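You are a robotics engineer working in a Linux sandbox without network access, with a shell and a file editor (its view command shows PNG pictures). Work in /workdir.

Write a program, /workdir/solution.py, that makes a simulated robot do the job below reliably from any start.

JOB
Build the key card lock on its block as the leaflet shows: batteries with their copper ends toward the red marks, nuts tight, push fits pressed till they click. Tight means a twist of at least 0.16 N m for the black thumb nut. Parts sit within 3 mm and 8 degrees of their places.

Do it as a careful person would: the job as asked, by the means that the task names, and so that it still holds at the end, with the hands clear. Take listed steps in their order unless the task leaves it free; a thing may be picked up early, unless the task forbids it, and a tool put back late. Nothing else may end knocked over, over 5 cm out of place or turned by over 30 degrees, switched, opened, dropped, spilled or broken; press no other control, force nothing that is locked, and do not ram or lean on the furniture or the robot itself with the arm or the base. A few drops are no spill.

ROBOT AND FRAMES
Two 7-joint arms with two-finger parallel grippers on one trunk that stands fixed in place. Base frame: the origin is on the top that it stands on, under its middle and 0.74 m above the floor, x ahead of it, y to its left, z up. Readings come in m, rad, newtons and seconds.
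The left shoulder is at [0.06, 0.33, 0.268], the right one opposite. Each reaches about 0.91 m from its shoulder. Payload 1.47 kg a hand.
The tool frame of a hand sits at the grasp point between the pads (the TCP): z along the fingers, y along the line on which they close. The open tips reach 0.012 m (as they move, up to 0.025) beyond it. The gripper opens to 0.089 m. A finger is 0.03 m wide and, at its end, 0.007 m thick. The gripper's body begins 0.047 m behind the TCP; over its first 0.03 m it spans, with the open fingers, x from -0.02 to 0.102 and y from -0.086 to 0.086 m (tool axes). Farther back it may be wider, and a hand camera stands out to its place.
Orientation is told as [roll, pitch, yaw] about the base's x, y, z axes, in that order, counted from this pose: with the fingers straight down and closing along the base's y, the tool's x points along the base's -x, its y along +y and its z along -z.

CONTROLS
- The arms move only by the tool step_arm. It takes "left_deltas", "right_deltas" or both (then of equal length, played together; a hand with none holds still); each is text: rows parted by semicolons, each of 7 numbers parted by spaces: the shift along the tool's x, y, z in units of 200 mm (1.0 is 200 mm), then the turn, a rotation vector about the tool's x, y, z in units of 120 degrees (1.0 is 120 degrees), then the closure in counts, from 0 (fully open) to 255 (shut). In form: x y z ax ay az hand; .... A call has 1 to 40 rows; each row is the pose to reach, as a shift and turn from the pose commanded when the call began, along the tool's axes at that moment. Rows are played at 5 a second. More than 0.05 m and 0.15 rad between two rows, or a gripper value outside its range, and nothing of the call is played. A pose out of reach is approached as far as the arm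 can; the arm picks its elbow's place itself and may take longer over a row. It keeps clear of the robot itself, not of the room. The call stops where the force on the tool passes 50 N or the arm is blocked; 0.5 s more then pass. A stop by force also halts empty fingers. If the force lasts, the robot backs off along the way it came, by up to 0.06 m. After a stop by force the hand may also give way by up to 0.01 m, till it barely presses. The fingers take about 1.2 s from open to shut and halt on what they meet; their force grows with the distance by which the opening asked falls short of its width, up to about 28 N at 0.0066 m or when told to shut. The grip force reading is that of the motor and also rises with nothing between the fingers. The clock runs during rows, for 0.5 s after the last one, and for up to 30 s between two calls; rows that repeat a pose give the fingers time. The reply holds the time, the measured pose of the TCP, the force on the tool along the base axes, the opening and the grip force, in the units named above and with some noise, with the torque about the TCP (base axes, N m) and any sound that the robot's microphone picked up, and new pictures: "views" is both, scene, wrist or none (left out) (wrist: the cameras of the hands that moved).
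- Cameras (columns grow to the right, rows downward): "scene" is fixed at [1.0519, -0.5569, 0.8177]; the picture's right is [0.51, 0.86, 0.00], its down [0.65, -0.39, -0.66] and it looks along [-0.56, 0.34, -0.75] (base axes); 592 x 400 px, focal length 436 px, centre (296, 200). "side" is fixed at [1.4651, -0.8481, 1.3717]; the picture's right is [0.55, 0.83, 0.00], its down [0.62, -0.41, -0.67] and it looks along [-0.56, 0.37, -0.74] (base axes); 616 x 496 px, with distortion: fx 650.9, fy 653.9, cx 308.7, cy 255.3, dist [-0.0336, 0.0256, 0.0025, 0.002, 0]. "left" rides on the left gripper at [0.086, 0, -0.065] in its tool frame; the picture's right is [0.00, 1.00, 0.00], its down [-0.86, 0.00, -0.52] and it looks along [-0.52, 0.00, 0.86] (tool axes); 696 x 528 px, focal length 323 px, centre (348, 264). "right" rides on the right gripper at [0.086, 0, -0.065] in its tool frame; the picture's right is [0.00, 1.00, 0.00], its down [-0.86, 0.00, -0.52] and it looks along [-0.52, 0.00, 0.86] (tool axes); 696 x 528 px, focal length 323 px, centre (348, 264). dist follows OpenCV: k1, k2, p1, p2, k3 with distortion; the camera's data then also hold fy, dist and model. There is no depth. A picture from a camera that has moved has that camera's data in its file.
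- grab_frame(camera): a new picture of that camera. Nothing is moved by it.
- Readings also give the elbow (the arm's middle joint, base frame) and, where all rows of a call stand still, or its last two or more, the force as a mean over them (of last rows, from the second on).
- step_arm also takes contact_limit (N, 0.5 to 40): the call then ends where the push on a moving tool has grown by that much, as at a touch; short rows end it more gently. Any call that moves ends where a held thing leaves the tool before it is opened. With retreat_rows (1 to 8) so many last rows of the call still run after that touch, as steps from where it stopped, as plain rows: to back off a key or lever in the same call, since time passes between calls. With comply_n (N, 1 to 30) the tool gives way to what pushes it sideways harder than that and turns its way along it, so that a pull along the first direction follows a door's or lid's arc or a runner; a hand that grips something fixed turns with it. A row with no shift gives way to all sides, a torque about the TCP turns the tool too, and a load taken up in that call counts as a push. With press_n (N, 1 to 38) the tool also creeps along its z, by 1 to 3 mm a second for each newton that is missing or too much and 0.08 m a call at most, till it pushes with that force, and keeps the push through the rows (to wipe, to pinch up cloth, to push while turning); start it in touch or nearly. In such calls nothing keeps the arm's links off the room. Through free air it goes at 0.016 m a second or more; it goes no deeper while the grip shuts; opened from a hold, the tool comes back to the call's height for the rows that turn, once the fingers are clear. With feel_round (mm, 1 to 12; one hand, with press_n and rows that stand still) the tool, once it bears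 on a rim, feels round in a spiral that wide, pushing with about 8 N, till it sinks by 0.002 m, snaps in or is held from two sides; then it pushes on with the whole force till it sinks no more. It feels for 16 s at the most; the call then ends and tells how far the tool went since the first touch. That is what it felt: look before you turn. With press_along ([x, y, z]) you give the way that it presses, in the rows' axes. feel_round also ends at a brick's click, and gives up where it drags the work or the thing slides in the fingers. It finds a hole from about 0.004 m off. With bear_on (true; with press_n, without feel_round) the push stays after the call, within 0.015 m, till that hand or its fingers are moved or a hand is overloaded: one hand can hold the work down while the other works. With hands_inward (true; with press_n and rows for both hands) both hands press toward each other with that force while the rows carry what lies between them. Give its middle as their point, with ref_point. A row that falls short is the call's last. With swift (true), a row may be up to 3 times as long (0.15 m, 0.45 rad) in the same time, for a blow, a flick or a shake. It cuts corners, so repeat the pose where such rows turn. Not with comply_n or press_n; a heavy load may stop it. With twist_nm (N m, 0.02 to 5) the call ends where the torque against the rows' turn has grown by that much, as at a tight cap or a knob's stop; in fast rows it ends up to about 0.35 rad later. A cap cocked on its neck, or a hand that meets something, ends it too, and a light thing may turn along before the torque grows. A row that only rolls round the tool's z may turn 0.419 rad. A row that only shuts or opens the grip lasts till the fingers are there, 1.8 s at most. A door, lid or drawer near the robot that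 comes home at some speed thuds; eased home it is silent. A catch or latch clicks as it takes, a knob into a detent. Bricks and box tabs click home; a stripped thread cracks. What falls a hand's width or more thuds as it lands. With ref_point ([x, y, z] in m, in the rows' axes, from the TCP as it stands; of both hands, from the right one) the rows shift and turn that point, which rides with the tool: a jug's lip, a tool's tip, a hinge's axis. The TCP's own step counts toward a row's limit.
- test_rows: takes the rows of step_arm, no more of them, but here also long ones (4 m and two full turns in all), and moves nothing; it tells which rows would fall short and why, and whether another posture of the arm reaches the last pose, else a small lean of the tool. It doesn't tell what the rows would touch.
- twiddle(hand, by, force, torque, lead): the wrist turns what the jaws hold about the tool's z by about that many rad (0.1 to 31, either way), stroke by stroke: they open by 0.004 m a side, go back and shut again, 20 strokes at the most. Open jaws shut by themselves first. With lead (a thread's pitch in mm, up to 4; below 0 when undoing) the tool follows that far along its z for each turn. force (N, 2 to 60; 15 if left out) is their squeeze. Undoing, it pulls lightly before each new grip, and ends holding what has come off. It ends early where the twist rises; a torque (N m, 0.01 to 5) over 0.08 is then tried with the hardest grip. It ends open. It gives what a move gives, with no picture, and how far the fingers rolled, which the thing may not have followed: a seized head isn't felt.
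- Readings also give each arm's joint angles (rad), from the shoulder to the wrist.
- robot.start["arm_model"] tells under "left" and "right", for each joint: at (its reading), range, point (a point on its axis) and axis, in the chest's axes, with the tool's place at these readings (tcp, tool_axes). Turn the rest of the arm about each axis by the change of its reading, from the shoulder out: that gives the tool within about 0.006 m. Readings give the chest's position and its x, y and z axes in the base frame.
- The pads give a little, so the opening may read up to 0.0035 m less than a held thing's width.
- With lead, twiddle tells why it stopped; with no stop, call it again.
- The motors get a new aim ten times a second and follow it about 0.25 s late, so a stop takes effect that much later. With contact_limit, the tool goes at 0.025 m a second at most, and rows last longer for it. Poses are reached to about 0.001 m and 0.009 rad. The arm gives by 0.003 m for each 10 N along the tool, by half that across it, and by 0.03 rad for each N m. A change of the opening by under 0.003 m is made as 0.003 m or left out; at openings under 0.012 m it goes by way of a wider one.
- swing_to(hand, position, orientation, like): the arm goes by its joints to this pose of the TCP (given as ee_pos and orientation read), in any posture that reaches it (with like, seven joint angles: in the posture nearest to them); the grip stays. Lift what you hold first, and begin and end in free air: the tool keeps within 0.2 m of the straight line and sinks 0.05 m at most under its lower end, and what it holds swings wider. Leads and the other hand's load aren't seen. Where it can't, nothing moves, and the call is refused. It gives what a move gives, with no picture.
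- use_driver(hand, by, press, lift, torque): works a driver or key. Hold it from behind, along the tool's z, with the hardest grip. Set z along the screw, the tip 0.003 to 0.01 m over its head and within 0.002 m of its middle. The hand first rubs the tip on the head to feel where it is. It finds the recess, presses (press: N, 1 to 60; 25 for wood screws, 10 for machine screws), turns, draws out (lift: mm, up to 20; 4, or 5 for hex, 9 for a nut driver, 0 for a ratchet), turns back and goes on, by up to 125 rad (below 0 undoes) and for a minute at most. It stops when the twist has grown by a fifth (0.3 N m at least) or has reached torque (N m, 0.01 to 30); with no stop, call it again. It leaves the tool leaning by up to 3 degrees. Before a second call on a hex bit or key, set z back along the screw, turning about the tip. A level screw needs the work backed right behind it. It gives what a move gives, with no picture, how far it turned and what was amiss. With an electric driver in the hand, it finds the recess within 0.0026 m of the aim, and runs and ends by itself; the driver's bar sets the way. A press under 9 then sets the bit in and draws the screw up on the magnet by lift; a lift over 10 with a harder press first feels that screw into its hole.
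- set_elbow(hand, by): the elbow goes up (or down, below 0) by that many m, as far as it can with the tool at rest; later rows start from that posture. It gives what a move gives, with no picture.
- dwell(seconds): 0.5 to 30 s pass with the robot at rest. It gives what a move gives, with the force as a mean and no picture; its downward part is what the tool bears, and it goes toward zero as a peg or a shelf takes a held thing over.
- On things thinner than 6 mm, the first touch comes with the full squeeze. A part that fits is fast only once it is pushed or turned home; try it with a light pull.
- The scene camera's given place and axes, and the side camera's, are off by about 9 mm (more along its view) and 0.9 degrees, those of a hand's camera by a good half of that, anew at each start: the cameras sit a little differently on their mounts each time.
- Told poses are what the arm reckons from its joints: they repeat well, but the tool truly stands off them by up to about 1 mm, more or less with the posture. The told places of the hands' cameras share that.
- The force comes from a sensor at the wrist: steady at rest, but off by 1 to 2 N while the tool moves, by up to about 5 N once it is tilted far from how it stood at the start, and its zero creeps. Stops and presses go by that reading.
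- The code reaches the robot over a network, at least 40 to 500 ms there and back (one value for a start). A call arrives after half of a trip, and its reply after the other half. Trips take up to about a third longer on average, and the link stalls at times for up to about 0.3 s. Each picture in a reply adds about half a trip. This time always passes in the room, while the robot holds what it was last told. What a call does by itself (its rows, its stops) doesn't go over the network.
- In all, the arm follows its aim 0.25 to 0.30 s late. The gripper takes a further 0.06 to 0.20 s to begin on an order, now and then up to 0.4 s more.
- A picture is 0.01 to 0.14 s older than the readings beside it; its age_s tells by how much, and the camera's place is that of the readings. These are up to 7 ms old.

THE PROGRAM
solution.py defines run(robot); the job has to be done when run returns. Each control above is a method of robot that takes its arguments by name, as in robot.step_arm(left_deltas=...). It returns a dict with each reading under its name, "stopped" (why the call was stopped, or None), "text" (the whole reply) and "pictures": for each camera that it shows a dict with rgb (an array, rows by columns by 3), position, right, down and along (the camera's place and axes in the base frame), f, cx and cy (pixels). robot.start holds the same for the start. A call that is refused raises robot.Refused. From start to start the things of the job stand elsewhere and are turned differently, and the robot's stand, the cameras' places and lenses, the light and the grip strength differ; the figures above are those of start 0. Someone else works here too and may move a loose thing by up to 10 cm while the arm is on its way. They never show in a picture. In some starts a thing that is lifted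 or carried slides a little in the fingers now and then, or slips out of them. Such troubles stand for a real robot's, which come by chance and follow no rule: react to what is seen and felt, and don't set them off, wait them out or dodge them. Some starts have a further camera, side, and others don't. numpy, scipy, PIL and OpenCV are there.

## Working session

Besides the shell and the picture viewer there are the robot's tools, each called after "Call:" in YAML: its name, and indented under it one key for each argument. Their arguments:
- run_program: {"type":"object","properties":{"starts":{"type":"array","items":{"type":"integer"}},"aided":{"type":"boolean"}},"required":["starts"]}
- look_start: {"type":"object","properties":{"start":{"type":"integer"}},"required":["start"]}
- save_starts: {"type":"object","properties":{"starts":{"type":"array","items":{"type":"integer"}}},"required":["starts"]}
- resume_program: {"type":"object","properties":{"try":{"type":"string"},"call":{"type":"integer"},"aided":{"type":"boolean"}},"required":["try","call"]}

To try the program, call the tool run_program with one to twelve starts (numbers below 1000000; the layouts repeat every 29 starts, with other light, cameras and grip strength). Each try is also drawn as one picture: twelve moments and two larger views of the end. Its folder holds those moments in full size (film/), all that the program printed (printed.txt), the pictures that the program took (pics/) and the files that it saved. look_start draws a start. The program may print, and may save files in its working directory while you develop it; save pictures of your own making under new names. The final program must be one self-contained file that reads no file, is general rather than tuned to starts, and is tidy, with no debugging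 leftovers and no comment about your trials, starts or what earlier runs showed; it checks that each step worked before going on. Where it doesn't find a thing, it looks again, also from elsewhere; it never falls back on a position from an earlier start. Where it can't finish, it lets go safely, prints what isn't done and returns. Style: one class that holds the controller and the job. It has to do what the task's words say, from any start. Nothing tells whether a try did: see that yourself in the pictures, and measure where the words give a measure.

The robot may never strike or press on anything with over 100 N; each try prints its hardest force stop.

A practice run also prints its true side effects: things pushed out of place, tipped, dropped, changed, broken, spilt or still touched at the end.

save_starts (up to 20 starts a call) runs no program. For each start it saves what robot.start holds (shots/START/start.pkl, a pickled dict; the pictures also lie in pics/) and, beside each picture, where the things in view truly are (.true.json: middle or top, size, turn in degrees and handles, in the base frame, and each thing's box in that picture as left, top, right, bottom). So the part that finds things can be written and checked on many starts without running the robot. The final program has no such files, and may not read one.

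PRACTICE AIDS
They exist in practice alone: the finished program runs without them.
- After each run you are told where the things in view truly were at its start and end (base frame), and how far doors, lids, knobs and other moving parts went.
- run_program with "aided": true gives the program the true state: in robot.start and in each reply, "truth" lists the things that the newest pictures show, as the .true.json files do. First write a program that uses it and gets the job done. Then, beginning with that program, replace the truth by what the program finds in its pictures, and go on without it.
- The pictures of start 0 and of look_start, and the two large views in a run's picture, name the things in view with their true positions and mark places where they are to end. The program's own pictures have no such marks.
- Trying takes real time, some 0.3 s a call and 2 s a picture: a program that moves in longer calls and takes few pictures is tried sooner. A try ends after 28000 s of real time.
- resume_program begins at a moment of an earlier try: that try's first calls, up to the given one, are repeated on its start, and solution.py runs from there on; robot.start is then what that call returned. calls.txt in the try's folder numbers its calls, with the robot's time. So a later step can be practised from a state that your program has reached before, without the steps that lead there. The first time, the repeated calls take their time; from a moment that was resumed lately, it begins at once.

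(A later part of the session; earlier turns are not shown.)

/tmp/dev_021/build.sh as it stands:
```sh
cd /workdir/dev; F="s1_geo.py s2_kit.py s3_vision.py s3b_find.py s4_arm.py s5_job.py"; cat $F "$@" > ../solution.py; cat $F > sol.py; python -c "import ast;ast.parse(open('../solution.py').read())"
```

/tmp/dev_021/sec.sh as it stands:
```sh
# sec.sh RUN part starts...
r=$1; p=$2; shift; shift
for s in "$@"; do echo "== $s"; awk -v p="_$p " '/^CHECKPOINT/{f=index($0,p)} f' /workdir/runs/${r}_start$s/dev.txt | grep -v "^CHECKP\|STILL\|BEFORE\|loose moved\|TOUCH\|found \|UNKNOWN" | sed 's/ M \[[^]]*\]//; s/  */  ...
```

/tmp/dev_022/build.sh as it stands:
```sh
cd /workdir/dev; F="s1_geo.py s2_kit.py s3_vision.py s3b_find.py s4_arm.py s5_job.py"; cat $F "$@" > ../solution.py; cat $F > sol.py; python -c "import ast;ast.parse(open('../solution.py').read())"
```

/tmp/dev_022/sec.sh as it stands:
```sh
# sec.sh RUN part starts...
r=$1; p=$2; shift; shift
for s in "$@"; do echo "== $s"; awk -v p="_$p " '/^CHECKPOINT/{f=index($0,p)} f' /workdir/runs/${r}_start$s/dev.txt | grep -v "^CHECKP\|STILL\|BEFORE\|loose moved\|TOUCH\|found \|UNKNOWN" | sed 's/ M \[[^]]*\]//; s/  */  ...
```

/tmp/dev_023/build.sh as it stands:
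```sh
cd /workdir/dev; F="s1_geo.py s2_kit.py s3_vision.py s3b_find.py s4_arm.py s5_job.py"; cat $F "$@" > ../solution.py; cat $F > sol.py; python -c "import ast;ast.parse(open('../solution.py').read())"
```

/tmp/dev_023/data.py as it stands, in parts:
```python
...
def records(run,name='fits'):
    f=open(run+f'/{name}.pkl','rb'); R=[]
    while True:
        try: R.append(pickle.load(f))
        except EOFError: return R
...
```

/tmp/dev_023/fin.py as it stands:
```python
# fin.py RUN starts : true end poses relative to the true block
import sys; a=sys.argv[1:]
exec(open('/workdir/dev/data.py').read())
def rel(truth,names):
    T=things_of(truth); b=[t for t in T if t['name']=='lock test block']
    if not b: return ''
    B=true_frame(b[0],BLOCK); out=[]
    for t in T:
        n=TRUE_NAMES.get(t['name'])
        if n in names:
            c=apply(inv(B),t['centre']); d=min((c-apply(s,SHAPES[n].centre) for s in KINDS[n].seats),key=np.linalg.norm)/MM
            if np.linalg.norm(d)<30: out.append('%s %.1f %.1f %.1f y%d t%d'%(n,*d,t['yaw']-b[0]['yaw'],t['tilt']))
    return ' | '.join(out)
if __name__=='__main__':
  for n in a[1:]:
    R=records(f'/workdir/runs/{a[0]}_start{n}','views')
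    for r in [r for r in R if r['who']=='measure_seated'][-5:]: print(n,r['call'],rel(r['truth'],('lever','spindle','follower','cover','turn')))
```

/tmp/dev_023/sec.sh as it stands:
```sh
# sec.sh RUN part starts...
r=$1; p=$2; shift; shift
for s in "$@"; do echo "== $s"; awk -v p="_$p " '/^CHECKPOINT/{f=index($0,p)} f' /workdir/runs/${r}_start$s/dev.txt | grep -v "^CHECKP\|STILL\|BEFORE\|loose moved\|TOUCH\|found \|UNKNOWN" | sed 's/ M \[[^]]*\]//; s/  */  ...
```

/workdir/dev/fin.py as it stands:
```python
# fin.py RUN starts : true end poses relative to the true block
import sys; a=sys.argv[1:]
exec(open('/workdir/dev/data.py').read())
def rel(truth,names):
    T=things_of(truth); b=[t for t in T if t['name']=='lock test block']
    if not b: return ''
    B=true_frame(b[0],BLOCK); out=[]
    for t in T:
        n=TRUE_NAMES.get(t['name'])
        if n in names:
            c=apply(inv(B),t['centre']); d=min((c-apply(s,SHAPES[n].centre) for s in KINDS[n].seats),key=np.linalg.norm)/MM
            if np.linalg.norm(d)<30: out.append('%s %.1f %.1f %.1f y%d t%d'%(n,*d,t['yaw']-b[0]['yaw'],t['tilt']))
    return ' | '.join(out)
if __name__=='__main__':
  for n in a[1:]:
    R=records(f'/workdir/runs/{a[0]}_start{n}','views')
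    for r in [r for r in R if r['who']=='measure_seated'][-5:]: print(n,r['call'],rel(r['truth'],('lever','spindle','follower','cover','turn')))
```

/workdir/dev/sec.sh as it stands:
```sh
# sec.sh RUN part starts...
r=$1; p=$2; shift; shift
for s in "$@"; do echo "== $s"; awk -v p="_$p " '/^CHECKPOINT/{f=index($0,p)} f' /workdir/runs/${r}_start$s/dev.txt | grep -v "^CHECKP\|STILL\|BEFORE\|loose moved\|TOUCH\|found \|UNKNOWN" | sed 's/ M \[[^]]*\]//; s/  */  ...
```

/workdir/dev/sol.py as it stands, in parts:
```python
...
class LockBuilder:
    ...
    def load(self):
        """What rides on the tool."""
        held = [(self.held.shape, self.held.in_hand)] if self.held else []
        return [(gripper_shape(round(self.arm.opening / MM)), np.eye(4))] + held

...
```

```bash
cd /workdir; sh dev/build.sh xdev.py /tmp/x1.py; rm -rf /tmp/dev_025; cp -r dev /tmp/dev_025; df -h /workdir | tail -1; du -sh runs
```

```text
/dev/vda        252G  5.9G   76G   8% /
4.1G	runs
```

Call:
run_program:
  starts: [103,104,105,106,107,108,110,112,114,115]
  aided: true

```text
start 103: the program ran to its end; ended at 963 s after 440 calls; force stops 0; side effects: none; picture: runs/025_start103/film.png
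truly, at the start (base frame, m): lock test block middle [0.538, -0.189, 0.051], turned 1.0 degrees; brass follower middle [0.778, -0.214, 0.015], turned -19.0 degrees; square spindle middle [0.784, -0.301, 0.033], turned 1.0 degrees; lock cover middle [0.539, -0.306, 0.025], turned 1.0 degrees; battery holder middle [0.255, -0.347, 0.016], turned 5.0 degrees; lock battery middle [0.209, -0.221, 0.015], turned 1.0 degrees; lock battery middle [0.293, -0.22, 0.015], turned -179.0 degrees; lock battery middle [0.209, -0.276, 0.015], turned -179.0 degrees; lock battery middle [0.294, -0.275, 0.015], turned 1.0 degrees; card reader module middle [0.402, -0.39, 0.019], turned 1.0 degrees; clutch motor middle [0.481, -0.39, 0.017], turned 71.0 degrees; black thumb nut middle [0.566, -0.388, 0.015], turned 1.0 degrees; black thumb nut middle [0.628, -0.388, 0.015], turned 1.0 degrees; lever handle middle [0.859, -0.269, 0.029], turned 1.0 degrees; privacy turn middle [0.695, -0.387, 0.02], turned 31.0 degrees; door lock leaflet middle [0.569, 0.078, 0.133], turned -11.0 degrees
truly, at the end (base frame, m): lock test block middle [0.538, -0.189, 0.051], turned 1.0 degrees; brass follower middle [0.632, -0.188, 0.058], turned 0.0 degrees; square spindle middle [0.638, -0.19, 0.077], turned 0.0 degrees; lock cover middle [0.539, -0.19, 0.065], turned 0.0 degrees; battery holder middle [0.461, -0.19, 0.059], turned 1.0 degrees; lock battery middle [0.433, -0.181, 0.062], turned 0.0 degrees; lock battery middle [0.433, -0.199, 0.062], turned 1.0 degrees; lock battery middle [0.49, -0.181, 0.062], turned 1.0 degrees; lock battery middle [0.49, -0.199, 0.062], turned 0.0 degrees; card reader module middle [0.549, -0.189, 0.061], turned 0.0 degrees; clutch motor middle [0.595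, -0.188, 0.06], turned 1.0 degrees; black thumb nut middle [0.389, -0.191, 0.089], turned -16.0 degrees; black thumb nut middle [0.577, -0.189, 0.089], turned 1.0 degrees; lever handle middle [0.639, -0.241, 0.099], turned 0.0 degrees; privacy turn middle [0.676, -0.187, 0.094], turned 1.0 degrees

start 104: the program ran to its end; ended at 1253 s after 526 calls; force stops 0; side effects: none; picture: runs/025_start104/film.png
truly, at the start (base frame, m): lock test block middle [0.544, -0.107, 0.051], turned 4.0 degrees; brass follower middle [0.786, -0.118, 0.015], turned -16.0 degrees; square spindle middle [0.797, -0.204, 0.033], turned 4.0 degrees; lock cover middle [0.553, -0.223, 0.025], turned 4.0 degrees; battery holder middle [0.271, -0.282, 0.016], turned 8.0 degrees; lock battery middle [0.217, -0.158, 0.015], turned 4.0 degrees; lock battery middle [0.302, -0.152, 0.015], turned -176.0 degrees; lock battery middle [0.221, -0.213, 0.015], turned -176.0 degrees; lock battery middle [0.306, -0.207, 0.015], turned 4.0 degrees; card reader module middle [0.42, -0.316, 0.019], turned 4.0 degrees; clutch motor middle [0.499, -0.31, 0.017], turned 74.0 degrees; black thumb nut middle [0.583, -0.304, 0.015], turned 4.0 degrees; black thumb nut middle [0.645, -0.3, 0.015], turned 4.0 degrees; lever handle middle [0.869, -0.168, 0.029], turned 4.0 degrees; privacy turn middle [0.713, -0.295, 0.02], turned 34.0 degrees; door lock leaflet middle [0.581, 0.142, 0.133], turned 12.0 degrees
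truly, at the end (base frame, m): lock test block middle [0.545, -0.107, 0.051], turned 4.0 degrees; brass follower middle [0.638, -0.1, 0.058], turned 4.0 degrees; square spindle middle [0.644, -0.102, 0.077], turned 4.0 degrees; lock cover middle [0.545, -0.108, 0.065], turned 4.0 degrees; battery holder middle [0.468, -0.113, 0.059], turned 4.0 degrees; lock battery middle [0.439, -0.106, 0.062], turned 4.0 degrees; lock battery middle [0.44, -0.124, 0.062], turned 4.0 degrees; lock battery middle [0.495, -0.102, 0.062], turned 4.0 degrees; lock battery middle [0.497, -0.12, 0.062], turned 4.0 degrees; card reader module middle [0.556, -0.106, 0.061], turned 4.0 degrees; clutch motor middle [0.601, -0.103, 0.06], turned 4.0 degrees; black thumb nut middle [0.396, -0.118, 0.089], turned 10.0 degrees; black thumb nut middle [0.583, -0.104, 0.089], turned -3.0 degrees; lever handle middle [0.647, -0.153, 0.099], turned 4.0 degrees; privacy turn middle [0.682, -0.097, 0.094], turned 4.0 degrees
Looking again, since the battery slipped out.
Looking again, since the turn slipped out.

start 105: the program ran to its end; ended at 966 s after 429 calls; force stops 0; side effects: none; picture: runs/025_start105/film.png
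truly, at the start (base frame, m): lock test block middle [0.545, -0.061, 0.051], turned 13.0 degrees; brass follower middle [0.785, -0.035, 0.015], turned -7.0 degrees; square spindle middle [0.81, -0.119, 0.033], turned 13.0 degrees; lock cover middle [0.571, -0.175, 0.025], turned 13.0 degrees; battery holder middle [0.302, -0.276, 0.016], turned 17.0 degrees; lock battery middle [0.23, -0.162, 0.015], turned 13.0 degrees; lock battery middle [0.312, -0.143, 0.015], turned -167.0 degrees; lock battery middle [0.242, -0.216, 0.015], turned -167.0 degrees; lock battery middle [0.325, -0.197, 0.015], turned 13.0 degrees; card reader module middle [0.454, -0.287, 0.019], turned 13.0 degrees; clutch motor middle [0.531, -0.27, 0.017], turned 83.0 degrees; black thumb nut middle [0.614, -0.251, 0.015], turned 13.0 degrees; black thumb nut middle [0.674, -0.237, 0.015], turned 13.0 degrees; lever handle middle [0.876, -0.072, 0.029], turned 13.0 degrees; privacy turn middle [0.741, -0.222, 0.02], turned 43.0 degrees; door lock leaflet middle [0.445, 0.181, 0.133], turned 23.0 degrees
truly, at the end (base frame, m): lock test block middle [0.545, -0.062, 0.051], turned 13.0 degrees; brass follower middle [0.637, -0.041, 0.058], turned 13.0 degrees; square spindle middle [0.643, -0.041, 0.077], turned 13.0 degrees; lock cover middle [0.546, -0.062, 0.065], turned 13.0 degrees; battery holder middle [0.47, -0.079, 0.059], turned 13.0 degrees; lock battery middle [0.441, -0.076, 0.062], turned 13.0 degrees; lock battery middle [0.445, -0.094, 0.062], turned 13.0 degrees; lock battery middle [0.496, -0.064, 0.062], turned 13.0 degrees; lock battery middle [0.5, -0.081, 0.062], turned 13.0 degrees; card reader module middle [0.556, -0.059, 0.061], turned 13.0 degrees; clutch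 motor middle [0.601, -0.049, 0.06], turned 12.0 degrees; black thumb nut middle [0.4, -0.095, 0.089], turned 11.0 degrees; black thumb nut middle [0.583, -0.053, 0.089], turned 19.0 degrees; lever handle middle [0.654, -0.092, 0.099], turned 13.0 degrees; privacy turn middle [0.68, -0.031, 0.094], turned 13.0 degrees

start 106: the program ran to its end; ended at 1057 s after 475 calls; force stops 0; side effects: none; picture: runs/025_start106/film.png
truly, at the start (base frame, m): lock test block middle [0.56, -0.079, 0.051], turned 12.0 degrees; brass follower middle [0.8, -0.056, 0.015], turned -8.0 degrees; square spindle middle [0.824, -0.14, 0.033], turned 12.0 degrees; lock cover middle [0.585, -0.194, 0.025], turned 12.0 degrees; battery holder middle [0.314, -0.291, 0.016], turned 16.0 degrees; lock battery middle [0.243, -0.176, 0.015], turned 12.0 degrees; lock battery middle [0.326, -0.159, 0.015], turned -168.0 degrees; lock battery middle [0.255, -0.23, 0.015], turned -168.0 degrees; lock battery middle [0.338, -0.212, 0.015], turned 12.0 degrees; card reader module middle [0.466, -0.304, 0.019], turned 12.0 degrees; clutch motor middle [0.544, -0.287, 0.017], turned 82.0 degrees; black thumb nut middle [0.627, -0.269, 0.015], turned 12.0 degrees; black thumb nut middle [0.687, -0.256, 0.015], turned 12.0 degrees; lever handle middle [0.89, -0.094, 0.029], turned 12.0 degrees; privacy turn middle [0.754, -0.242, 0.02], turned 42.0 degrees; door lock leaflet middle [0.513, 0.175, 0.133], turned 14.0 degrees
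truly, at the end (base frame, m): lock test block middle [0.56, -0.079, 0.051], turned 12.0 degrees; brass follower middle [0.651, -0.059, 0.058], turned 12.0 degrees; square spindle middle [0.657, -0.06, 0.077], turned 12.0 degrees; lock cover middle [0.559, -0.08, 0.065], turned 12.0 degrees; battery holder middle [0.485, -0.096, 0.059], turned 12.0 degrees; lock battery middle [0.455, -0.093, 0.062], turned 12.0 degrees; lock battery middle [0.459, -0.11, 0.062], turned 12.0 degrees; lock battery middle [0.511, -0.081, 0.062], turned 12.0 degrees; lock battery middle [0.514, -0.098, 0.062], turned 12.0 degrees; card reader module middle [0.571, -0.077, 0.061], turned 12.0 degrees; clutch motor middle [0.616, -0.067, 0.06], turned 12.0 degrees; black thumb nut middle [0.414, -0.111, 0.089], turned -7.0 degrees; black thumb nut middle [0.598, -0.071, 0.089], turned 14.0 degrees; lever handle middle [0.668, -0.111, 0.099], turned 12.0 degrees; privacy turn middle [0.695, -0.05, 0.094], turned 12.0 degrees
Looking again, since the battery is not where it was.

start 107: the program ran to its end; ended at 1112 s after 431 calls; force stops 0; side effects: none; picture: runs/025_start107/film.png
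truly, at the start (base frame, m): lock test block middle [0.486, -0.204, 0.051], turned 96.0 degrees; brass follower middle [0.49, 0.037, 0.015], turned 76.0 degrees; square spindle middle [0.576, 0.051, 0.033], turned 96.0 degrees; lock cover middle [0.602, -0.192, 0.025], turned 96.0 degrees; battery holder middle [0.669, -0.472, 0.016], turned 100.0 degrees; lock battery middle [0.547, -0.529, 0.015], turned 96.0 degrees; lock battery middle [0.539, -0.445, 0.015], turned -84.0 degrees; lock battery middle [0.602, -0.524, 0.015], turned -84.0 degrees; lock battery middle [0.593, -0.439, 0.015], turned 96.0 degrees; card reader module middle [0.699, -0.322, 0.019], turned 96.0 degrees; clutch motor middle [0.691, -0.244, 0.017], turned 166.0 degrees; black thumb nut middle [0.683, -0.159, 0.015], turned 96.0 degrees; black thumb nut middle [0.676, -0.097, 0.015], turned 96.0 degrees; lever handle middle [0.537, 0.123, 0.029], turned 96.0 degrees; privacy turn middle [0.669, -0.03, 0.02], turned 126.0 degrees; door lock leaflet middle [0.218, -0.26, 0.133], turned 97.0 degrees
truly, at the end (base frame, m): lock test block middle [0.486, -0.204, 0.051], turned 96.0 degrees; brass follower middle [0.477, -0.111, 0.058], turned 96.0 degrees; square spindle middle [0.478, -0.105, 0.077], turned 96.0 degrees; lock cover middle [0.486, -0.204, 0.065], turned 96.0 degrees; battery holder middle [0.494, -0.281, 0.059], turned 96.0 degrees; lock battery middle [0.488, -0.31, 0.062], turned 96.0 degrees; lock battery middle [0.505, -0.308, 0.062], turned 96.0 degrees; lock battery middle [0.482, -0.253, 0.062], turned 95.0 degrees; lock battery middle [0.5, -0.252, 0.062], turned 95.0 degrees; card reader module middle [0.485, -0.193, 0.062], turned 96.0 degrees; clutch motor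 middle [0.48, -0.147, 0.06], turned 96.0 degrees; black thumb nut middle [0.501, -0.352, 0.089], turned 79.0 degrees; black thumb nut middle [0.482, -0.165, 0.089], turned 87.0 degrees; lever handle middle [0.53, -0.1, 0.099], turned 96.0 degrees; privacy turn middle [0.472, -0.067, 0.094], turned 96.0 degrees

start 108: the program ran to its end; ended at 1051 s after 428 calls; force stops 0; side effects: none; picture: runs/025_start108/film.png
truly, at the start (base frame, m): lock test block middle [0.544, -0.118, 0.051], turned 10.0 degrees; brass follower middle [0.785, -0.103, 0.015], turned -10.0 degrees; square spindle middle [0.805, -0.187, 0.033], turned 10.0 degrees; lock cover middle [0.564, -0.233, 0.025], turned 10.0 degrees; battery holder middle [0.291, -0.321, 0.016], turned 14.0 degrees; lock battery middle [0.224, -0.204, 0.015], turned 10.0 degrees; lock battery middle [0.307, -0.189, 0.015], turned -170.0 degrees; lock battery middle [0.233, -0.258, 0.015], turned -170.0 degrees; lock battery middle [0.317, -0.243, 0.015], turned 10.0 degrees; card reader module middle [0.442, -0.339, 0.019], turned 10.0 degrees; clutch motor middle [0.52, -0.325, 0.017], turned 80.0 degrees; black thumb nut middle [0.604, -0.31, 0.015], turned 10.0 degrees; black thumb nut middle [0.665, -0.299, 0.015], turned 10.0 degrees; lever handle middle [0.873, -0.143, 0.029], turned 10.0 degrees; privacy turn middle [0.732, -0.287, 0.02], turned 40.0 degrees; door lock leaflet middle [0.646, 0.171, 0.133], turned 1.0 degrees
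truly, at the end (base frame, m): lock test block middle [0.544, -0.118, 0.051], turned 10.0 degrees; brass follower middle [0.636, -0.101, 0.058], turned 10.0 degrees; square spindle middle [0.642, -0.102, 0.077], turned 10.0 degrees; lock cover middle [0.544, -0.118, 0.065], turned 10.0 degrees; battery holder middle [0.468, -0.132, 0.059], turned 10.0 degrees; lock battery middle [0.439, -0.128, 0.062], turned 10.0 degrees; lock battery middle [0.442, -0.146, 0.062], turned 10.0 degrees; lock battery middle [0.494, -0.118, 0.062], turned 10.0 degrees; lock battery middle [0.498, -0.136, 0.062], turned 10.0 degrees; card reader module middle [0.555, -0.116, 0.061], turned 10.0 degrees; clutch motor middle [0.6, -0.108, 0.06], turned 10.0 degrees; black thumb nut middle [0.397, -0.145, 0.089], turned -7.0 degrees; black thumb nut middle [0.582, -0.111, 0.089], turned 8.0 degrees; lever handle middle [0.651, -0.153, 0.099], turned 10.0 degrees; privacy turn middle [0.68, -0.093, 0.094], turned 10.0 degrees

start 110: the program ran to its end; ended at 1070 s after 467 calls; force stops 0; side effects: none; picture: runs/025_start110/film.png
truly, at the start (base frame, m): lock test block middle [0.57, -0.108, 0.051], turned 7.0 degrees; brass follower middle [0.811, -0.105, 0.015], turned -13.0 degrees; square spindle middle [0.828, -0.19, 0.033], turned 7.0 degrees; lock cover middle [0.585, -0.224, 0.025], turned 7.0 degrees; battery holder middle [0.307, -0.299, 0.016], turned 11.0 degrees; lock battery middle [0.246, -0.179, 0.015], turned 7.0 degrees; lock battery middle [0.33, -0.168, 0.015], turned -173.0 degrees; lock battery middle [0.253, -0.234, 0.015], turned -173.0 degrees; lock battery middle [0.338, -0.222, 0.015], turned 7.0 degrees; card reader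 module middle [0.458, -0.324, 0.019], turned 7.0 degrees; clutch motor middle [0.536, -0.314, 0.017], turned 77.0 degrees; black thumb nut middle [0.62, -0.303, 0.015], turned 7.0 degrees; black thumb nut middle [0.682, -0.295, 0.015], turned 7.0 degrees; lever handle middle [0.898, -0.15, 0.029], turned 7.0 degrees; privacy turn middle [0.749, -0.286, 0.02], turned 37.0 degrees; door lock leaflet middle [0.58, 0.177, 0.133], turned 21.0 degrees
truly, at the end (base frame, m): lock test block middle [0.57, -0.108, 0.051], turned 7.0 degrees; brass follower middle [0.663, -0.096, 0.058], turned 7.0 degrees; square spindle middle [0.669, -0.097, 0.077], turned 7.0 degrees; lock cover middle [0.571, -0.108, 0.065], turned 7.0 degrees; battery holder middle [0.494, -0.118, 0.059], turned 7.0 degrees; lock battery middle [0.465, -0.113, 0.062], turned 8.0 degrees; lock battery middle [0.467, -0.131, 0.062], turned 8.0 degrees; lock battery middle [0.521, -0.106, 0.062], turned 8.0 degrees; lock battery middle [0.523, -0.124, 0.062], turned 8.0 degrees; card reader module middle [0.581, -0.107, 0.061], turned 8.0 degrees; clutch motor middle [0.626, -0.101, 0.06], turned 7.0 degrees; black thumb nut middle [0.422, -0.128, 0.089], turned -17.0 degrees; black thumb nut middle [0.609, -0.103, 0.089], turned -16.0 degrees; lever handle middle [0.675, -0.149, 0.099], turned 7.0 degrees; privacy turn middle [0.707, -0.09, 0.094], turned 8.0 degrees
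Looking again, since the nut is not where it was.

start 112: the program ran to its end; ended at 1055 s after 455 calls; force stops 0; side effects: none; picture: runs/025_start112/film.png
truly, at the start (base frame, m): lock test block middle [0.531, -0.11, 0.051], turned 1.0 degrees; brass follower middle [0.772, -0.134, 0.015], turned -19.0 degrees; square spindle middle [0.778, -0.221, 0.033], turned 1.0 degrees; lock cover middle [0.533, -0.227, 0.025], turned 1.0 degrees; battery holder middle [0.249, -0.27, 0.016], turned 5.0 degrees; lock battery middle [0.202, -0.144, 0.015], turned 1.0 degrees; lock battery middle [0.287, -0.142, 0.015], turned -179.0 degrees; lock battery middle [0.203, -0.199, 0.015], turned -179.0 degrees; lock battery middle [0.288, -0.197, 0.015], turned 1.0 degrees; card reader module middle [0.396, -0.313, 0.019], turned 1.0 degrees; clutch motor middle [0.475, -0.311, 0.017], turned 71.0 degrees; black thumb nut middle [0.56, -0.31, 0.015], turned 1.0 degrees; black thumb nut middle [0.622, -0.309, 0.015], turned 1.0 degrees; lever handle middle [0.853, -0.189, 0.029], turned 1.0 degrees; privacy turn middle [0.69, -0.308, 0.02], turned 31.0 degrees; door lock leaflet middle [0.503, 0.137, 0.133], turned 4.0 degrees
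truly, at the end (base frame, m): lock test block middle [0.532, -0.111, 0.051], turned 1.0 degrees; brass follower middle [0.625, -0.109, 0.058], turned 1.0 degrees; square spindle middle [0.631, -0.111, 0.077], turned 1.0 degrees; lock cover middle [0.533, -0.111, 0.065], turned 1.0 degrees; battery holder middle [0.455, -0.112, 0.059], turned 1.0 degrees; lock battery middle [0.426, -0.103, 0.062], turned 1.0 degrees; lock battery middle [0.427, -0.121, 0.062], turned 1.0 degrees; lock battery middle [0.483, -0.103, 0.062], turned 1.0 degrees; lock battery middle [0.483, -0.121, 0.062], turned 1.0 degrees; card reader module middle [0.543, -0.11, 0.061], turned 1.0 degrees; clutch motor middle [0.589, -0.11, 0.06], turned 1.0 degrees; black thumb nut middle [0.383, -0.113, 0.089], turned 1.0 degrees; black thumb nut middle [0.571, -0.11, 0.089], turned -4.0 degrees; lever handle middle [0.632, -0.163, 0.099], turned 1.0 degrees; privacy turn middle [0.67, -0.108, 0.094], turned 1.0 degrees

start 114: the program ran to its end; ended at 1014 s after 428 calls; force stops 0; side effects: none; picture: runs/025_start114/film.png
truly, at the start (base frame, m): lock test block middle [0.586, -0.146, 0.051], turned 5.0 degrees; brass follower middle [0.828, -0.153, 0.015], turned -15.0 degrees; square spindle middle [0.84, -0.239, 0.033], turned 5.0 degrees; lock cover middle [0.596, -0.262, 0.025], turned 5.0 degrees; battery holder middle [0.316, -0.325, 0.016], turned 9.0 degrees; lock battery middle [0.26, -0.202, 0.015], turned 5.0 degrees; lock battery middle [0.345, -0.195, 0.015], turned -175.0 degrees; lock battery middle [0.265, -0.257, 0.015], turned -175.0 degrees; lock battery middle [0.35, -0.25, 0.015], turned 5.0 degrees; card reader module middle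 [0.465, -0.357, 0.019], turned 5.0 degrees; clutch motor middle [0.544, -0.35, 0.017], turned 75.0 degrees; black thumb nut middle [0.629, -0.343, 0.015], turned 5.0 degrees; black thumb nut middle [0.69, -0.337, 0.015], turned 5.0 degrees; lever handle middle [0.912, -0.202, 0.029], turned 5.0 degrees; privacy turn middle [0.758, -0.332, 0.02], turned 35.0 degrees; door lock leaflet middle [0.508, 0.119, 0.133], turned 21.0 degrees
truly, at the end (base frame, m): lock test block middle [0.587, -0.146, 0.051], turned 5.0 degrees; brass follower middle [0.68, -0.138, 0.058], turned 5.0 degrees; square spindle middle [0.686, -0.14, 0.077], turned 5.0 degrees; lock cover middle [0.587, -0.146, 0.065], turned 5.0 degrees; battery holder middle [0.51, -0.153, 0.059], turned 5.0 degrees; lock battery middle [0.481, -0.146, 0.062], turned 5.0 degrees; lock battery middle [0.483, -0.164, 0.062], turned 5.0 degrees; lock battery middle [0.538, -0.141, 0.062], turned 4.0 degrees; lock battery middle [0.539, -0.159, 0.062], turned 5.0 degrees; card reader module middle [0.598, -0.145, 0.061], turned 5.0 degrees; clutch motor middle [0.644, -0.141, 0.06], turned 5.0 degrees; black thumb nut middle [0.438, -0.159, 0.089], turned -11.0 degrees; black thumb nut middle [0.626, -0.143, 0.089], turned 4.0 degrees; lever handle middle [0.691, -0.192, 0.099], turned 5.0 degrees; privacy turn middle [0.724, -0.134, 0.094], turned 5.0 degrees

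start 115: the program ran to its end; ended at 1081 s after 475 calls; force stops 0; side effects: none; picture: runs/025_start115/film.png
truly, at the start (base frame, m): lock test block middle [0.533, -0.165, 0.051], turned 0.0 degrees; brass follower middle [0.773, -0.194, 0.015], turned -20.0 degrees; square spindle middle [0.778, -0.281, 0.033], turned 0.0 degrees; lock cover middle [0.533, -0.282, 0.025], turned 0.0 degrees; battery holder middle [0.247, -0.318, 0.016], turned 4.0 degrees; lock battery middle [0.203, -0.191, 0.015], turned 0.0 degrees; lock battery middle [0.288, -0.192, 0.015], turned 180.0 degrees; lock battery middle [0.203, -0.246, 0.015], turned 180.0 degrees; lock battery middle [0.288, -0.247, 0.015], turned 0.0 degrees; card reader module middle [0.393, -0.364, 0.019], turned 0.0 degrees; clutch motor middle [0.472, -0.365, 0.017], turned 70.0 degrees; black thumb nut middle [0.557, -0.365, 0.015], turned 0.0 degrees; black thumb nut middle [0.619, -0.365, 0.015], turned 0.0 degrees; lever handle middle [0.853, -0.251, 0.029], turned 0.0 degrees; privacy turn middle [0.687, -0.366, 0.02], turned 30.0 degrees; door lock leaflet middle [0.646, 0.056, 0.133], turned 0.0 degrees
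truly, at the end (base frame, m): lock test block middle [0.534, -0.165, 0.051], turned 0.0 degrees; brass follower middle [0.627, -0.166, 0.058], turned 0.0 degrees; square spindle middle [0.633, -0.168, 0.077], turned 0.0 degrees; lock cover middle [0.534, -0.165, 0.065], turned 0.0 degrees; battery holder middle [0.457, -0.165, 0.059], turned 0.0 degrees; lock battery middle [0.428, -0.156, 0.062], turned 0.0 degrees; lock battery middle [0.428, -0.174, 0.062], turned 0.0 degrees; lock battery middle [0.485, -0.156, 0.062], turned 0.0 degrees; lock battery middle [0.485, -0.174, 0.062], turned 0.0 degrees; card reader module middle [0.545, -0.165, 0.061], turned 0.0 degrees; clutch motor middle [0.591, -0.166, 0.06], turned -1.0 degrees; black thumb nut middle [0.385, -0.165, 0.089], turned 8.0 degrees; black thumb nut middle [0.573, -0.166, 0.089], turned -22.0 degrees; lever handle middle [0.632, -0.219, 0.099], turned 0.0 degrees; privacy turn middle [0.672, -0.166, 0.094], turned 0.0 degrees
```

```bash
cd /workdir; for s in 103 104 105 106 107 108 110 112 114 115; do echo "== $s"; grep "^FINAL" runs/025_start$s/dev.txt | tr '|' '\n' | grep -v "battery\|holder\|reader\|motor\|nut" | tr '\n' '|'; echo; grep "TROUBLE\|REFUSED\|thud\|crack" runs/025_start$s/dev.txt | cut -c1-200; awk '/^CHECKPOINT/{if(n)printf "%s:%d ",n,c; n=$2; sub(/.*_/,"",n); c=0} /^ *touch/{c++} END{printf "%s:%d\n",n,c}' runs/025_start$s/dev.txt; done
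```

```text
== 103
FINAL follower 0.5 -0.6 0.3 y-1 t2 | spindle 1.0 -2.7 0.8 y-1 t6 | cover 1.0 -1.0 -0.3 y-1 t0 | lever 1.1 -6.1 -4.7 y-1 t6 | turn 0.0 -0.4 0.3 y0 t0|
holder:1 battery:2 battery:2 battery:2 battery:2 reader:1 motor:2 follower:1 spindle:6 cover:1 nut:1 nut:7 turn:1 lever:2
== 104
FINAL follower -0.2 0.5 0.3 y0 t3 | spindle 0.1 -1.9 0.8 y0 t6 | cover -0.1 -1.0 -0.3 y0 t0 | lever -0.5 -5.4 -4.7 y0 t6 | turn -0.6 0.4 0.3 y0 t0|
TROUBLE the battery slipped out at call 157 tool (-209.28 -62.30 113.37 | 106.94 138.69 -6.66) q [ 0.55 -0.33 -0.01  2.71 -0.15  0.81 -1.25]
TROUBLE the turn slipped out at call 414 tool (154.31 -199.78 95.93 | 172.62 51.00 -0.02) q [ 0.05  0.76  0.    1.31  0.    1.07 -0.59]
holder:1 battery:2 battery:2 battery:2 battery:0 battery:2 reader:1 motor:3 follower:2 spindle:1 cover:1 nut:1 nut:1 turn:0 turn:1 lever:2
== 105
FINAL follower 0.9 -0.2 0.3 y0 t3 | spindle 1.2 -1.6 0.8 y0 t7 | cover 1.0 -0.2 -0.3 y0 t0 | lever 0.5 -6.1 -4.7 y0 t7 | turn 0.5 -0.2 0.3 y0 t0|
holder:1 battery:2 battery:2 battery:2 battery:2 reader:1 motor:5 follower:1 spindle:4 cover:1 nut:2 nut:1 turn:1 lever:2
== 106
FINAL follower -0.3 0.6 0.3 y0 t3 | spindle -0.2 -1.6 0.8 y0 t6 | cover -1.2 -0.8 -0.3 y0 t0 | lever -0.0 -6.1 -4.7 y0 t6 | turn 0.1 0.3 0.3 y0 t0|
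TROUBLE the battery is not where it was at call 79 tool (-245.79 -27.78 71.07 | -0.16 -179.86 0.45) q [ 0.59 -0.23 -0.02  2.77 -0.01  0.6  -2.77]
holder:1 battery:0 battery:2 battery:2 battery:2 battery:2 reader:1 motor:1 follower:2 spindle:0 cover:1 nut:4 nut:1 turn:2 lever:3
== 107
FINAL follower -0.1 -0.8 0.3 y0 t3 | spindle 0.3 -2.4 0.8 y0 t7 | cover 0.0 0.0 -0.3 y0 t0 | lever -0.2 -7.0 -4.7 y0 t7 | turn -0.3 -0.4 0.3 y0 t0|
holder:1 battery:2 battery:2 battery:2 battery:2 reader:4 motor:2 follower:1 spindle:1 cover:1 nut:3 nut:1 turn:1 lever:2
== 108
FINAL follower 0.1 0.8 0.3 y0 t3 | spindle 0.3 -1.3 0.8 y0 t6 | cover 0.0 -0.0 -0.3 y0 t0 | lever 0.3 -5.4 -4.7 y0 t6 | turn 0.3 1.0 0.3 y0 t0|
holder:1 battery:2 battery:2 battery:2 battery:2 reader:1 motor:1 follower:1 spindle:1 cover:1 nut:1 nut:4 turn:3 lever:2
== 110
FINAL follower 0.3 0.6 0.3 y0 t3 | spindle 0.6 -1.1 0.8 y0 t6 | cover 1.0 -0.1 -0.3 y0 t0 | lever 0.2 -5.8 -4.7 y0 t6 | turn 0.2 1.2 0.3 y1 t0|
TROUBLE the nut is not where it was at call 325 tool (85.93 -200.78 70.34 | 79.66 -161.31 0.05) q [ 0.08  0.68 -0.03  1.52  0.02  0.94  2.14]
holder:1 battery:2 battery:2 battery:2 battery:2 reader:3 motor:3 follower:1 spindle:2 cover:1 nut:1 nut:0 nut:1 turn:1 lever:2
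== 112
FINAL follower -0.5 0.4 0.3 y0 t3 | spindle -0.0 -1.7 0.8 y0 t7 | cover 1.0 -0.0 -0.3 y0 t0 | lever 0.1 -6.1 -4.7 y0 t7 | turn 0.0 0.6 0.3 y0 t0|
holder:1 battery:2 battery:2 battery:2 battery:2 reader:1 motor:1 follower:1 spindle:7 cover:6 nut:4 nut:4 turn:5 lever:2
== 114
FINAL follower -0.2 -0.1 0.3 y0 t3 | spindle 0.1 -2.7 0.8 y0 t7 | cover 0.0 0.0 -0.3 y0 t0 | lever 0.6 -7.2 -4.7 y0 t7 | turn -0.5 0.0 0.3 y0 t0|
holder:1 battery:2 battery:2 battery:2 battery:2 reader:1 motor:1 follower:1 spindle:5 cover:1 nut:1 nut:1 turn:5 lever:2
== 115
FINAL follower -0.5 -1.0 0.3 y0 t3 | spindle -0.0 -3.0 0.8 y0 t6 | cover 0.0 0.0 -0.3 y0 t0 | lever -1.0 -6.3 -4.7 y0 t6 | turn 0.0 -1.0 0.3 y0 t0|
holder:1 battery:2 battery:2 battery:2 battery:2 reader:1 motor:5 follower:1 spindle:8 cover:1 nut:18 nut:1 turn:1 lever:2
```

View /workdir/runs/025_start115/film.png

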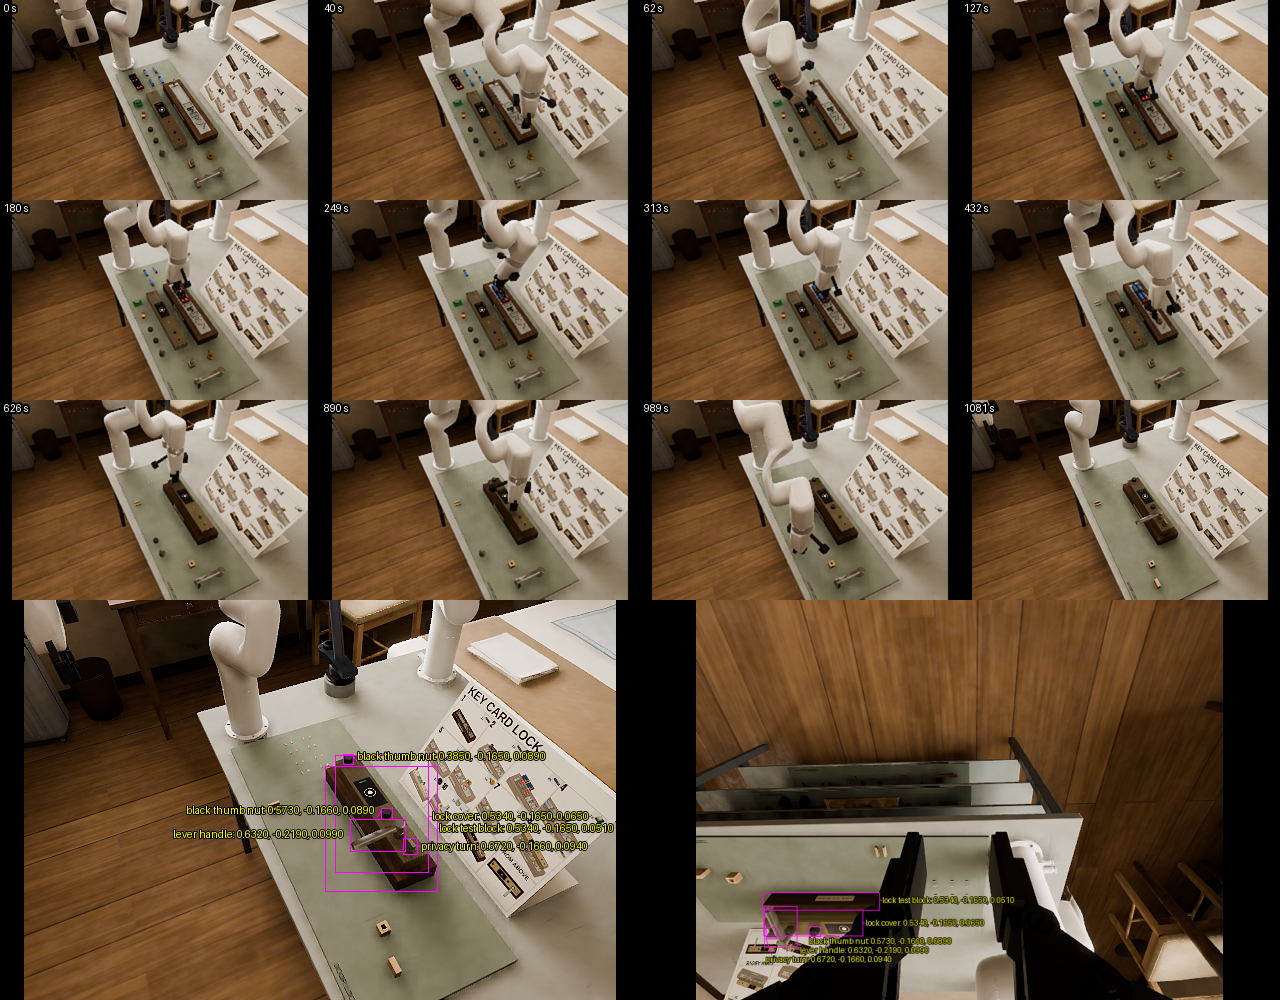

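```bash
cd /workdir; cat > /tmp/f2.py <<'EOF'
import sys
src=open('/workdir/dev/fin.py').read().split("if __name__")[0]; exec(src)
for n in a[1:]:
    R=records(f'/workdir/runs/{a[0]}_start{n}','views')
    for r in R[-2:]:
        if r['who'] in('measure_seated','straighten'): print(n,r['call'],r['who'][:8],rel(r['truth'],('lever','spindle','follower','cover')))
EOF
python3 /tmp/f2.py 023 61 67 69 70 72 80; python3 /tmp/f2.py 025 103 104 105 106 107 108 110 112 114 115 | grep straight; python3 - <<'EOF'
import json
T=json.load(open('/workdir/shots/0/pics/000_scene.true.json'))
for t in T['things']:
    if t['name'] in('lever handle','square spindle','brass follower','lock cover','lock test block'): print(t)
print({k:v for k,v in T.items() if k!='things'})
EOF
```

```text
61 454 measure_ follower 0.9 -0.4 0.3 y2 t1 | spindle 2.3 -1.6 0.8 y2 t5 | cover 0.2 1.0 -0.3 y0 t0 | lever 4.4 -5.1 -3.7 y2 t5
67 429 measure_ follower -0.3 -0.4 0.3 y0 t1 | spindle -0.5 -1.6 0.8 y0 t5 | cover -0.2 1.0 -0.3 y0 t0 | lever -0.6 -4.6 -3.7 y0 t5
69 419 measure_ follower 0.5 0.4 0.3 y2 t1 | spindle 1.0 -1.7 0.8 y3 t5 | cover 0.0 1.0 -0.3 y0 t0 | lever 5.1 -4.2 -3.7 y3 t5
70 470 measure_ follower 0.8 -0.4 0.3 y0 t1 | spindle 0.4 -2.1 0.8 y0 t4 | cover -0.1 1.0 -0.3 y0 t0 | lever 0.9 -4.5 -2.6 y0 t4
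72 432 measure_ follower -0.5 -0.6 0.3 y3 t1 | spindle 1.0 -1.7 0.8 y3 t5 | cover 0.0 1.0 -0.3 y0 t0 | lever 5.1 -5.2 -3.7 y3 t5
80 430 measure_ follower -1.1 0.5 0.3 y0 t1 | spindle -0.9 -1.0 0.8 y0 t5 | cover 0.7 1.2 -0.3 y0 t0 | lever -1.8 -4.6 -3.7 y0 t5
103 428 straight follower 0.5 -0.6 0.3 y2 t2 | spindle 2.0 -1.8 0.8 y2 t6 | cover 1.0 -1.0 -0.3 y-1 t0 | lever 5.1 -5.2 -3.7 y2 t6
104 514 straight follower -0.2 0.5 0.3 y0 t2 | spindle 0.1 -1.9 0.8 y0 t6 | cover -0.1 -1.0 -0.3 y0 t0 | lever 0.5 -5.4 -4.7 y0 t6
105 417 straight follower 0.9 -0.2 0.3 y1 t3 | spindle 2.2 -1.8 0.8 y1 t6 | cover 1.0 -0.2 -0.3 y0 t0 | lever 3.6 -5.8 -4.7 y1 t6
106 463 straight follower 0.6 0.4 0.3 y-1 t2 | spindle 0.8 -1.8 0.8 y-1 t6 | cover -1.2 -0.8 -0.3 y0 t0 | lever -0.0 -6.1 -4.7 y-1 t6
107 419 straight follower -0.1 -0.8 0.3 y-1 t4 | spindle 0.3 -2.4 0.8 y0 t7 | cover 0.0 0.0 -0.3 y0 t0 | lever -0.2 -7.0 -4.7 y0 t7
108 416 straight follower 0.1 0.8 0.3 y2 t2 | spindle 1.3 -1.4 0.8 y2 t6 | cover 0.0 -0.0 -0.3 y0 t0 | lever 3.4 -4.9 -3.7 y2 t6
110 455 straight follower 0.3 0.6 0.3 y1 t2 | spindle 1.6 -1.3 0.8 y1 t6 | cover 1.0 -0.1 -0.3 y0 t0 | lever 3.3 -5.2 -4.7 y1 t6
112 443 straight follower 0.5 0.4 0.3 y-2 t3 | spindle -0.0 -1.7 0.8 y-2 t7 | cover 1.0 -0.0 -0.3 y0 t0 | lever -0.9 -6.1 -4.7 y-2 t7
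114 416 straight follower 0.8 -0.2 0.3 y2 t4 | spindle 1.1 -2.7 0.8 y2 t7 | cover 0.0 0.0 -0.3 y0 t0 | lever 3.7 -6.5 -5.7 y2 t7
115 463 straight follower 0.5 -1.0 0.3 y0 t2 | spindle 1.0 -3.0 0.8 y0 t6 | cover 0.0 0.0 -0.3 y0 t0 | lever 1.0 -6.3 -4.7 y0 t6
{'name': 'lock test block', 'centre': [0.581, -0.098, 0.051], 'size': [0.36, 0.096, 0.085], 'yaw': 8.0, 'tilt': 0, 'foot_top_z': [0.008, 0.093], 'box': [292, 160, 429, 282]}
{'name': 'brass follower', 'centre': [0.822, -0.091, 0.015], 'size': [0.037, 0.026, 0.013], 'yaw': -12.0, 'tilt': 0, 'foot_top_z': [0.008, 0.021], 'box': [418, 287, 433, 305]}
{'name': 'square spindle', 'centre': [0.84, -0.176, 0.033], 'size': [0.017, 0.017, 0.051], 'yaw': 8.0, 'tilt': 0, 'foot_top_z': [0.008, 0.059], 'box': [395, 310, 405, 322]}
{'name': 'lock cover', 'centre': [0.598, -0.213, 0.025], 'size': [0.324, 0.058, 0.034], 'yaw': 8.0, 'tilt': 0, 'foot_top_z': [0.008, 0.042], 'box': [265, 189, 379, 303]}
{'name': 'lever handle', 'centre': [0.909, -0.135, 0.029], 'size': [0.024, 0.122, 0.042], 'yaw': 8.0, 'tilt': 0, 'foot_top_z': [0.008, 0.05], 'box': [417, 313, 464, 358]}
{'time_s': 0.0}
```

```bash
cd /workdir; sh dev/sec.sh 025 lever 114 108 | cut -c1-200; sh dev/sec.sh 023 lever 61 | cut -c1-200; ls runs/025_start114 | grep -v "^v[0-9]" | tr '\n' ' '
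```

```text
== 114
PLAN lever right cost 3.15 lean 45/45 x-axis [-0. 1. 0.] tip [ 6.36 -29. 26.64] slack 18 0.8 s at 941 s
 confirm (0.73 -0.43 0.00 | 0.00 0.00 -0.03)
 TRUE lever off by [ 0. -1. -0.1] yaw -0 tilt 0
 confirm (-0.23 0.00 0.00 | 0.00 0.00 -0.11)
 taken w 17.3 27.7 q [ 0.15 1.24 0.03 0.88 -0.31 0.25 -1.24]
 HELD line_up lever off by [ 0.1 0.4 -0.3] yaw -0 tilt 0
 397 measure_held lever moved (0.05 0.25 -0.05 | -0.13 -0.00 -0.13) share 0.67 at (100.25 -0.15 106.46 | -0.10 -0.01 1.08)
 397 measure_block block moved (-0.44 0.06 -0.02 | -0.02 0.00 -0.08) share 0.93 at (586.22 -145.97 7.98 | -0.02 0.00 4.86)
 touch (0.94 -0.22 1.14 | -0.08 -0.00 -0.08) F [-0.4 0.3 0.6] w 17.3
 touch tip [100.1 -0.4 119.66] F [-0.5 0.2 0.8] w 0.0
 press 12 tip [102.39 1.06 118.66] F [-0.9 1. 11.7] w 0.0
 [408 step_arm] heard: snap
 press 21 tip [104.11 3.72 118.07] F [-1.6 1.9 20.3] w 0.0
 412 measure_block block moved (0.35 -0.74 -0.02 | 0.02 0.00 0.21) share 0.94 at (586.63 -146.68 7.98 | 0.02 0.00 5.06)
 412 measure_seated lever moved (2.05 -1.27 0.00 | -0.00 0.00 0.11) share 0.58 at (102.07 -1.49 74.50 | -0.00 0.00 1.35)
 TRUE lever off by [-0.2 -4.5 -5.6] yaw 1 tilt 7
PLAN lever right cost 0.04 lean 2/2 x-axis [-0. -1. 0.04] tip [ 0. -30.17 24.08] slack 18 0.1 s at 989 s
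 416 measure_block block moved (0.03 0.88 -0.07 | 0.01 0.00 -0.11) share 0.94 at (586.58 -145.81 7.93 | 0.01 0.00 4.95)
FINAL follower -0.2 -0.1 0.3 y0 t3 | spindle 0.1 -2.7 0.8 y0 t7 | cover 0.0 0.0 -0.3 y0 t0 | holder -0.3 -0.3 0.1 y0 t0 | battery -0.2 0.2 -0.1 y0 t28 | battery 0.2 0.2 -
END 1013.9
== 108
PLAN lever right cost 1.80 lean 30/30 x-axis [ 0. 1. -0.] tip [ 4.5 -29. 25.21] slack 18 0.6 s at 971 s
 confirm (-0.21 -0.72 0.00 | 0.00 0.00 -0.00)
 TRUE lever off by [-0.8 -0.6 -0.1] yaw -0 tilt 0
 confirm (-0.05 -0.24 0.00 | 0.00 0.00 -0.06)
 taken w 17.5 27.6 q [ 0.25 1.23 0.02 0.75 -0.1 0.64 -1.43]
 HELD line_up lever off by [-1.6 -0.3 -0.1] yaw 0 tilt 2
 396 measure_held lever moved (0.07 0.12 -0.12 | 0.09 -0.00 0.05) share 0.56 at (98.84 -0.95 107.90 | 0.05 -0.05 0.44)
 396 measure_block block moved (-0.28 0.05 -0.01 | -0.00 0.00 -0.01) share 0.97 at (543.94 -117.19 7.99 | -0.00 -0.00 10.25)
 touch (1.24 -0.13 2.39 | 0.28 -0.23 -0.11) F [ 0.7 -0.4 0.6] w 17.5
 touch tip [100.43 -0.67 119.75] F [ 0.4 -0.1 1.2] w 0.0
 press 12 tip [103.23 0.9 118.75] F [-0.1 0.3 12.2] w 0.0
 press 21 tip [104.76 2.64 118.05] F [-0.3 1.7 21.1] w 0.0
 [408 step_arm] heard: snap
 press 30 tip [103.85 5.4 117.16] F [-1. 1.7 28.8] w 0.0
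 412 measure_block block moved (0.69 -0.86 -0.00 | 0.02 -0.00 0.12) share 0.93 at (544.78 -117.91 8.00 | 0.02 -0.00 10.37)
 412 measure_seated lever moved (2.02 -2.72 0.00 | 0.00 -0.00 0.40) share 0.59 at (101.53 -3.48 74.50 | 0.00 -0.00 0.90)
 TRUE lever off by [-1. -2. -3.6] yaw 1 tilt 6
PLAN lever right cost 0.04 lean 2/2 x-axis [ 0. 1. -0.04] tip [ 0. -30.17 24.08] slack 18 0.1 s at 1023 s
 416 measure_block block moved (-0.53 0.55 -0.01 | -0.01 0.00 -0.13) share 0.97 at (544.16 -117.46 7.99 | -0.01 -0.00 10.24)
FINAL follower 0.1 0.8 0.3 y0 t3 | spindle 0.3 -1.3 0.8 y0 t6 | cover 0.0 -0.0 -0.3 y0 t0 | holder -0.3 -0.6 0.1 y0 t0 | battery 0.3 -0.7 -0.1 y0 t41 | battery 0.1 -0.8 -
END 1050.8
== 61
PLAN lever right cost 2.65 lean 45/46 x-axis [-0.09 0.99 0.09] tip [ 6.31 -25.83 26.69] slack 18 0.8 s at 1043 s
 confirm (0.77 -1.38 0.00 | 0.00 0.00 -0.11)
 TRUE lever off by [-0.8 -2.4 -0.1] yaw 1 tilt 0
 confirm (0.44 -0.56 0.00 | 0.00 0.00 -0.00)
 taken w 17.3 27.8 q [ 0.26 1.16 0.02 1.05 0.34 0.15 -1.85]
 HELD line_up lever off by [-2.3 0.3 -0.7] yaw 0 tilt 1
 442 measure_held lever moved (0.16 0.19 -0.16 | -0.07 0.00 -0.08) share 0.55 at (99.80 -0.14 106.53 | -0.51 -0.12 1.10)
 442 measure_block block moved (-0.46 0.10 -0.01 | -0.02 0.00 -0.03) share 0.97 at (554.46 -107.66 7.99 | -0.02 -0.00 9.62)
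 touch (0.80 -0.49 1.55 | 0.44 -0.19 -0.17) F [ 0.5 -1.8 0.1] w 17.3
 press 12 (1.75 -0.23 1.23 | 1.26 -0.91 -0.09) F [-0.5 -3.8 10.1] w 17.3
 press 21 (4.56 -1.22 0.11 | 2.63 -1.98 -0.18) F [ 0.1 -3.9 19.1] w 17.7
 [448 step_arm] heard: snap
 press 30 (6.39 -2.46 -0.77 | 2.57 -3.06 -0.02) F [ 2.3 -2.1 27.6] w 17.7
 straightened (6.84 -3.36 -0.48 | 2.44 -2.90 0.15) F [ 0.1 -1.6 -1.9]
 454 measure_block block moved (-0.23 -0.21 0.64 | -0.01 -0.02 -0.01) share 0.98 at (554.27 -107.90 8.64 | -0.01 -0.02 9.61)
 454 measure_seated lever moved (2.66 -2.01 -0.00 | -0.00 -0.00 -1.70) share 0.59 at (102.38 -2.66 74.50 | -0.00 -0.00 -0.52)
 TRUE lever off by [ 2.4 -3. -4.3] yaw 3 tilt 5
END 1094.5
calls.txt cp_120_battery.pkl cp_145_battery.pkl cp_173_reader.pkl cp_197_motor.pkl cp_221_follower.pkl cp_241_spindle.pkl cp_269_cover.pkl cp_289_nut.pkl cp_321_nut.pkl cp_352_turn.pkl cp_384_lever.pkl cp_46_holder.pkl cp_70_battery.pkl cp_95_battery.pkl dev.txt film film.png log.txt pics printed.txt solution.py views.pkl 
```

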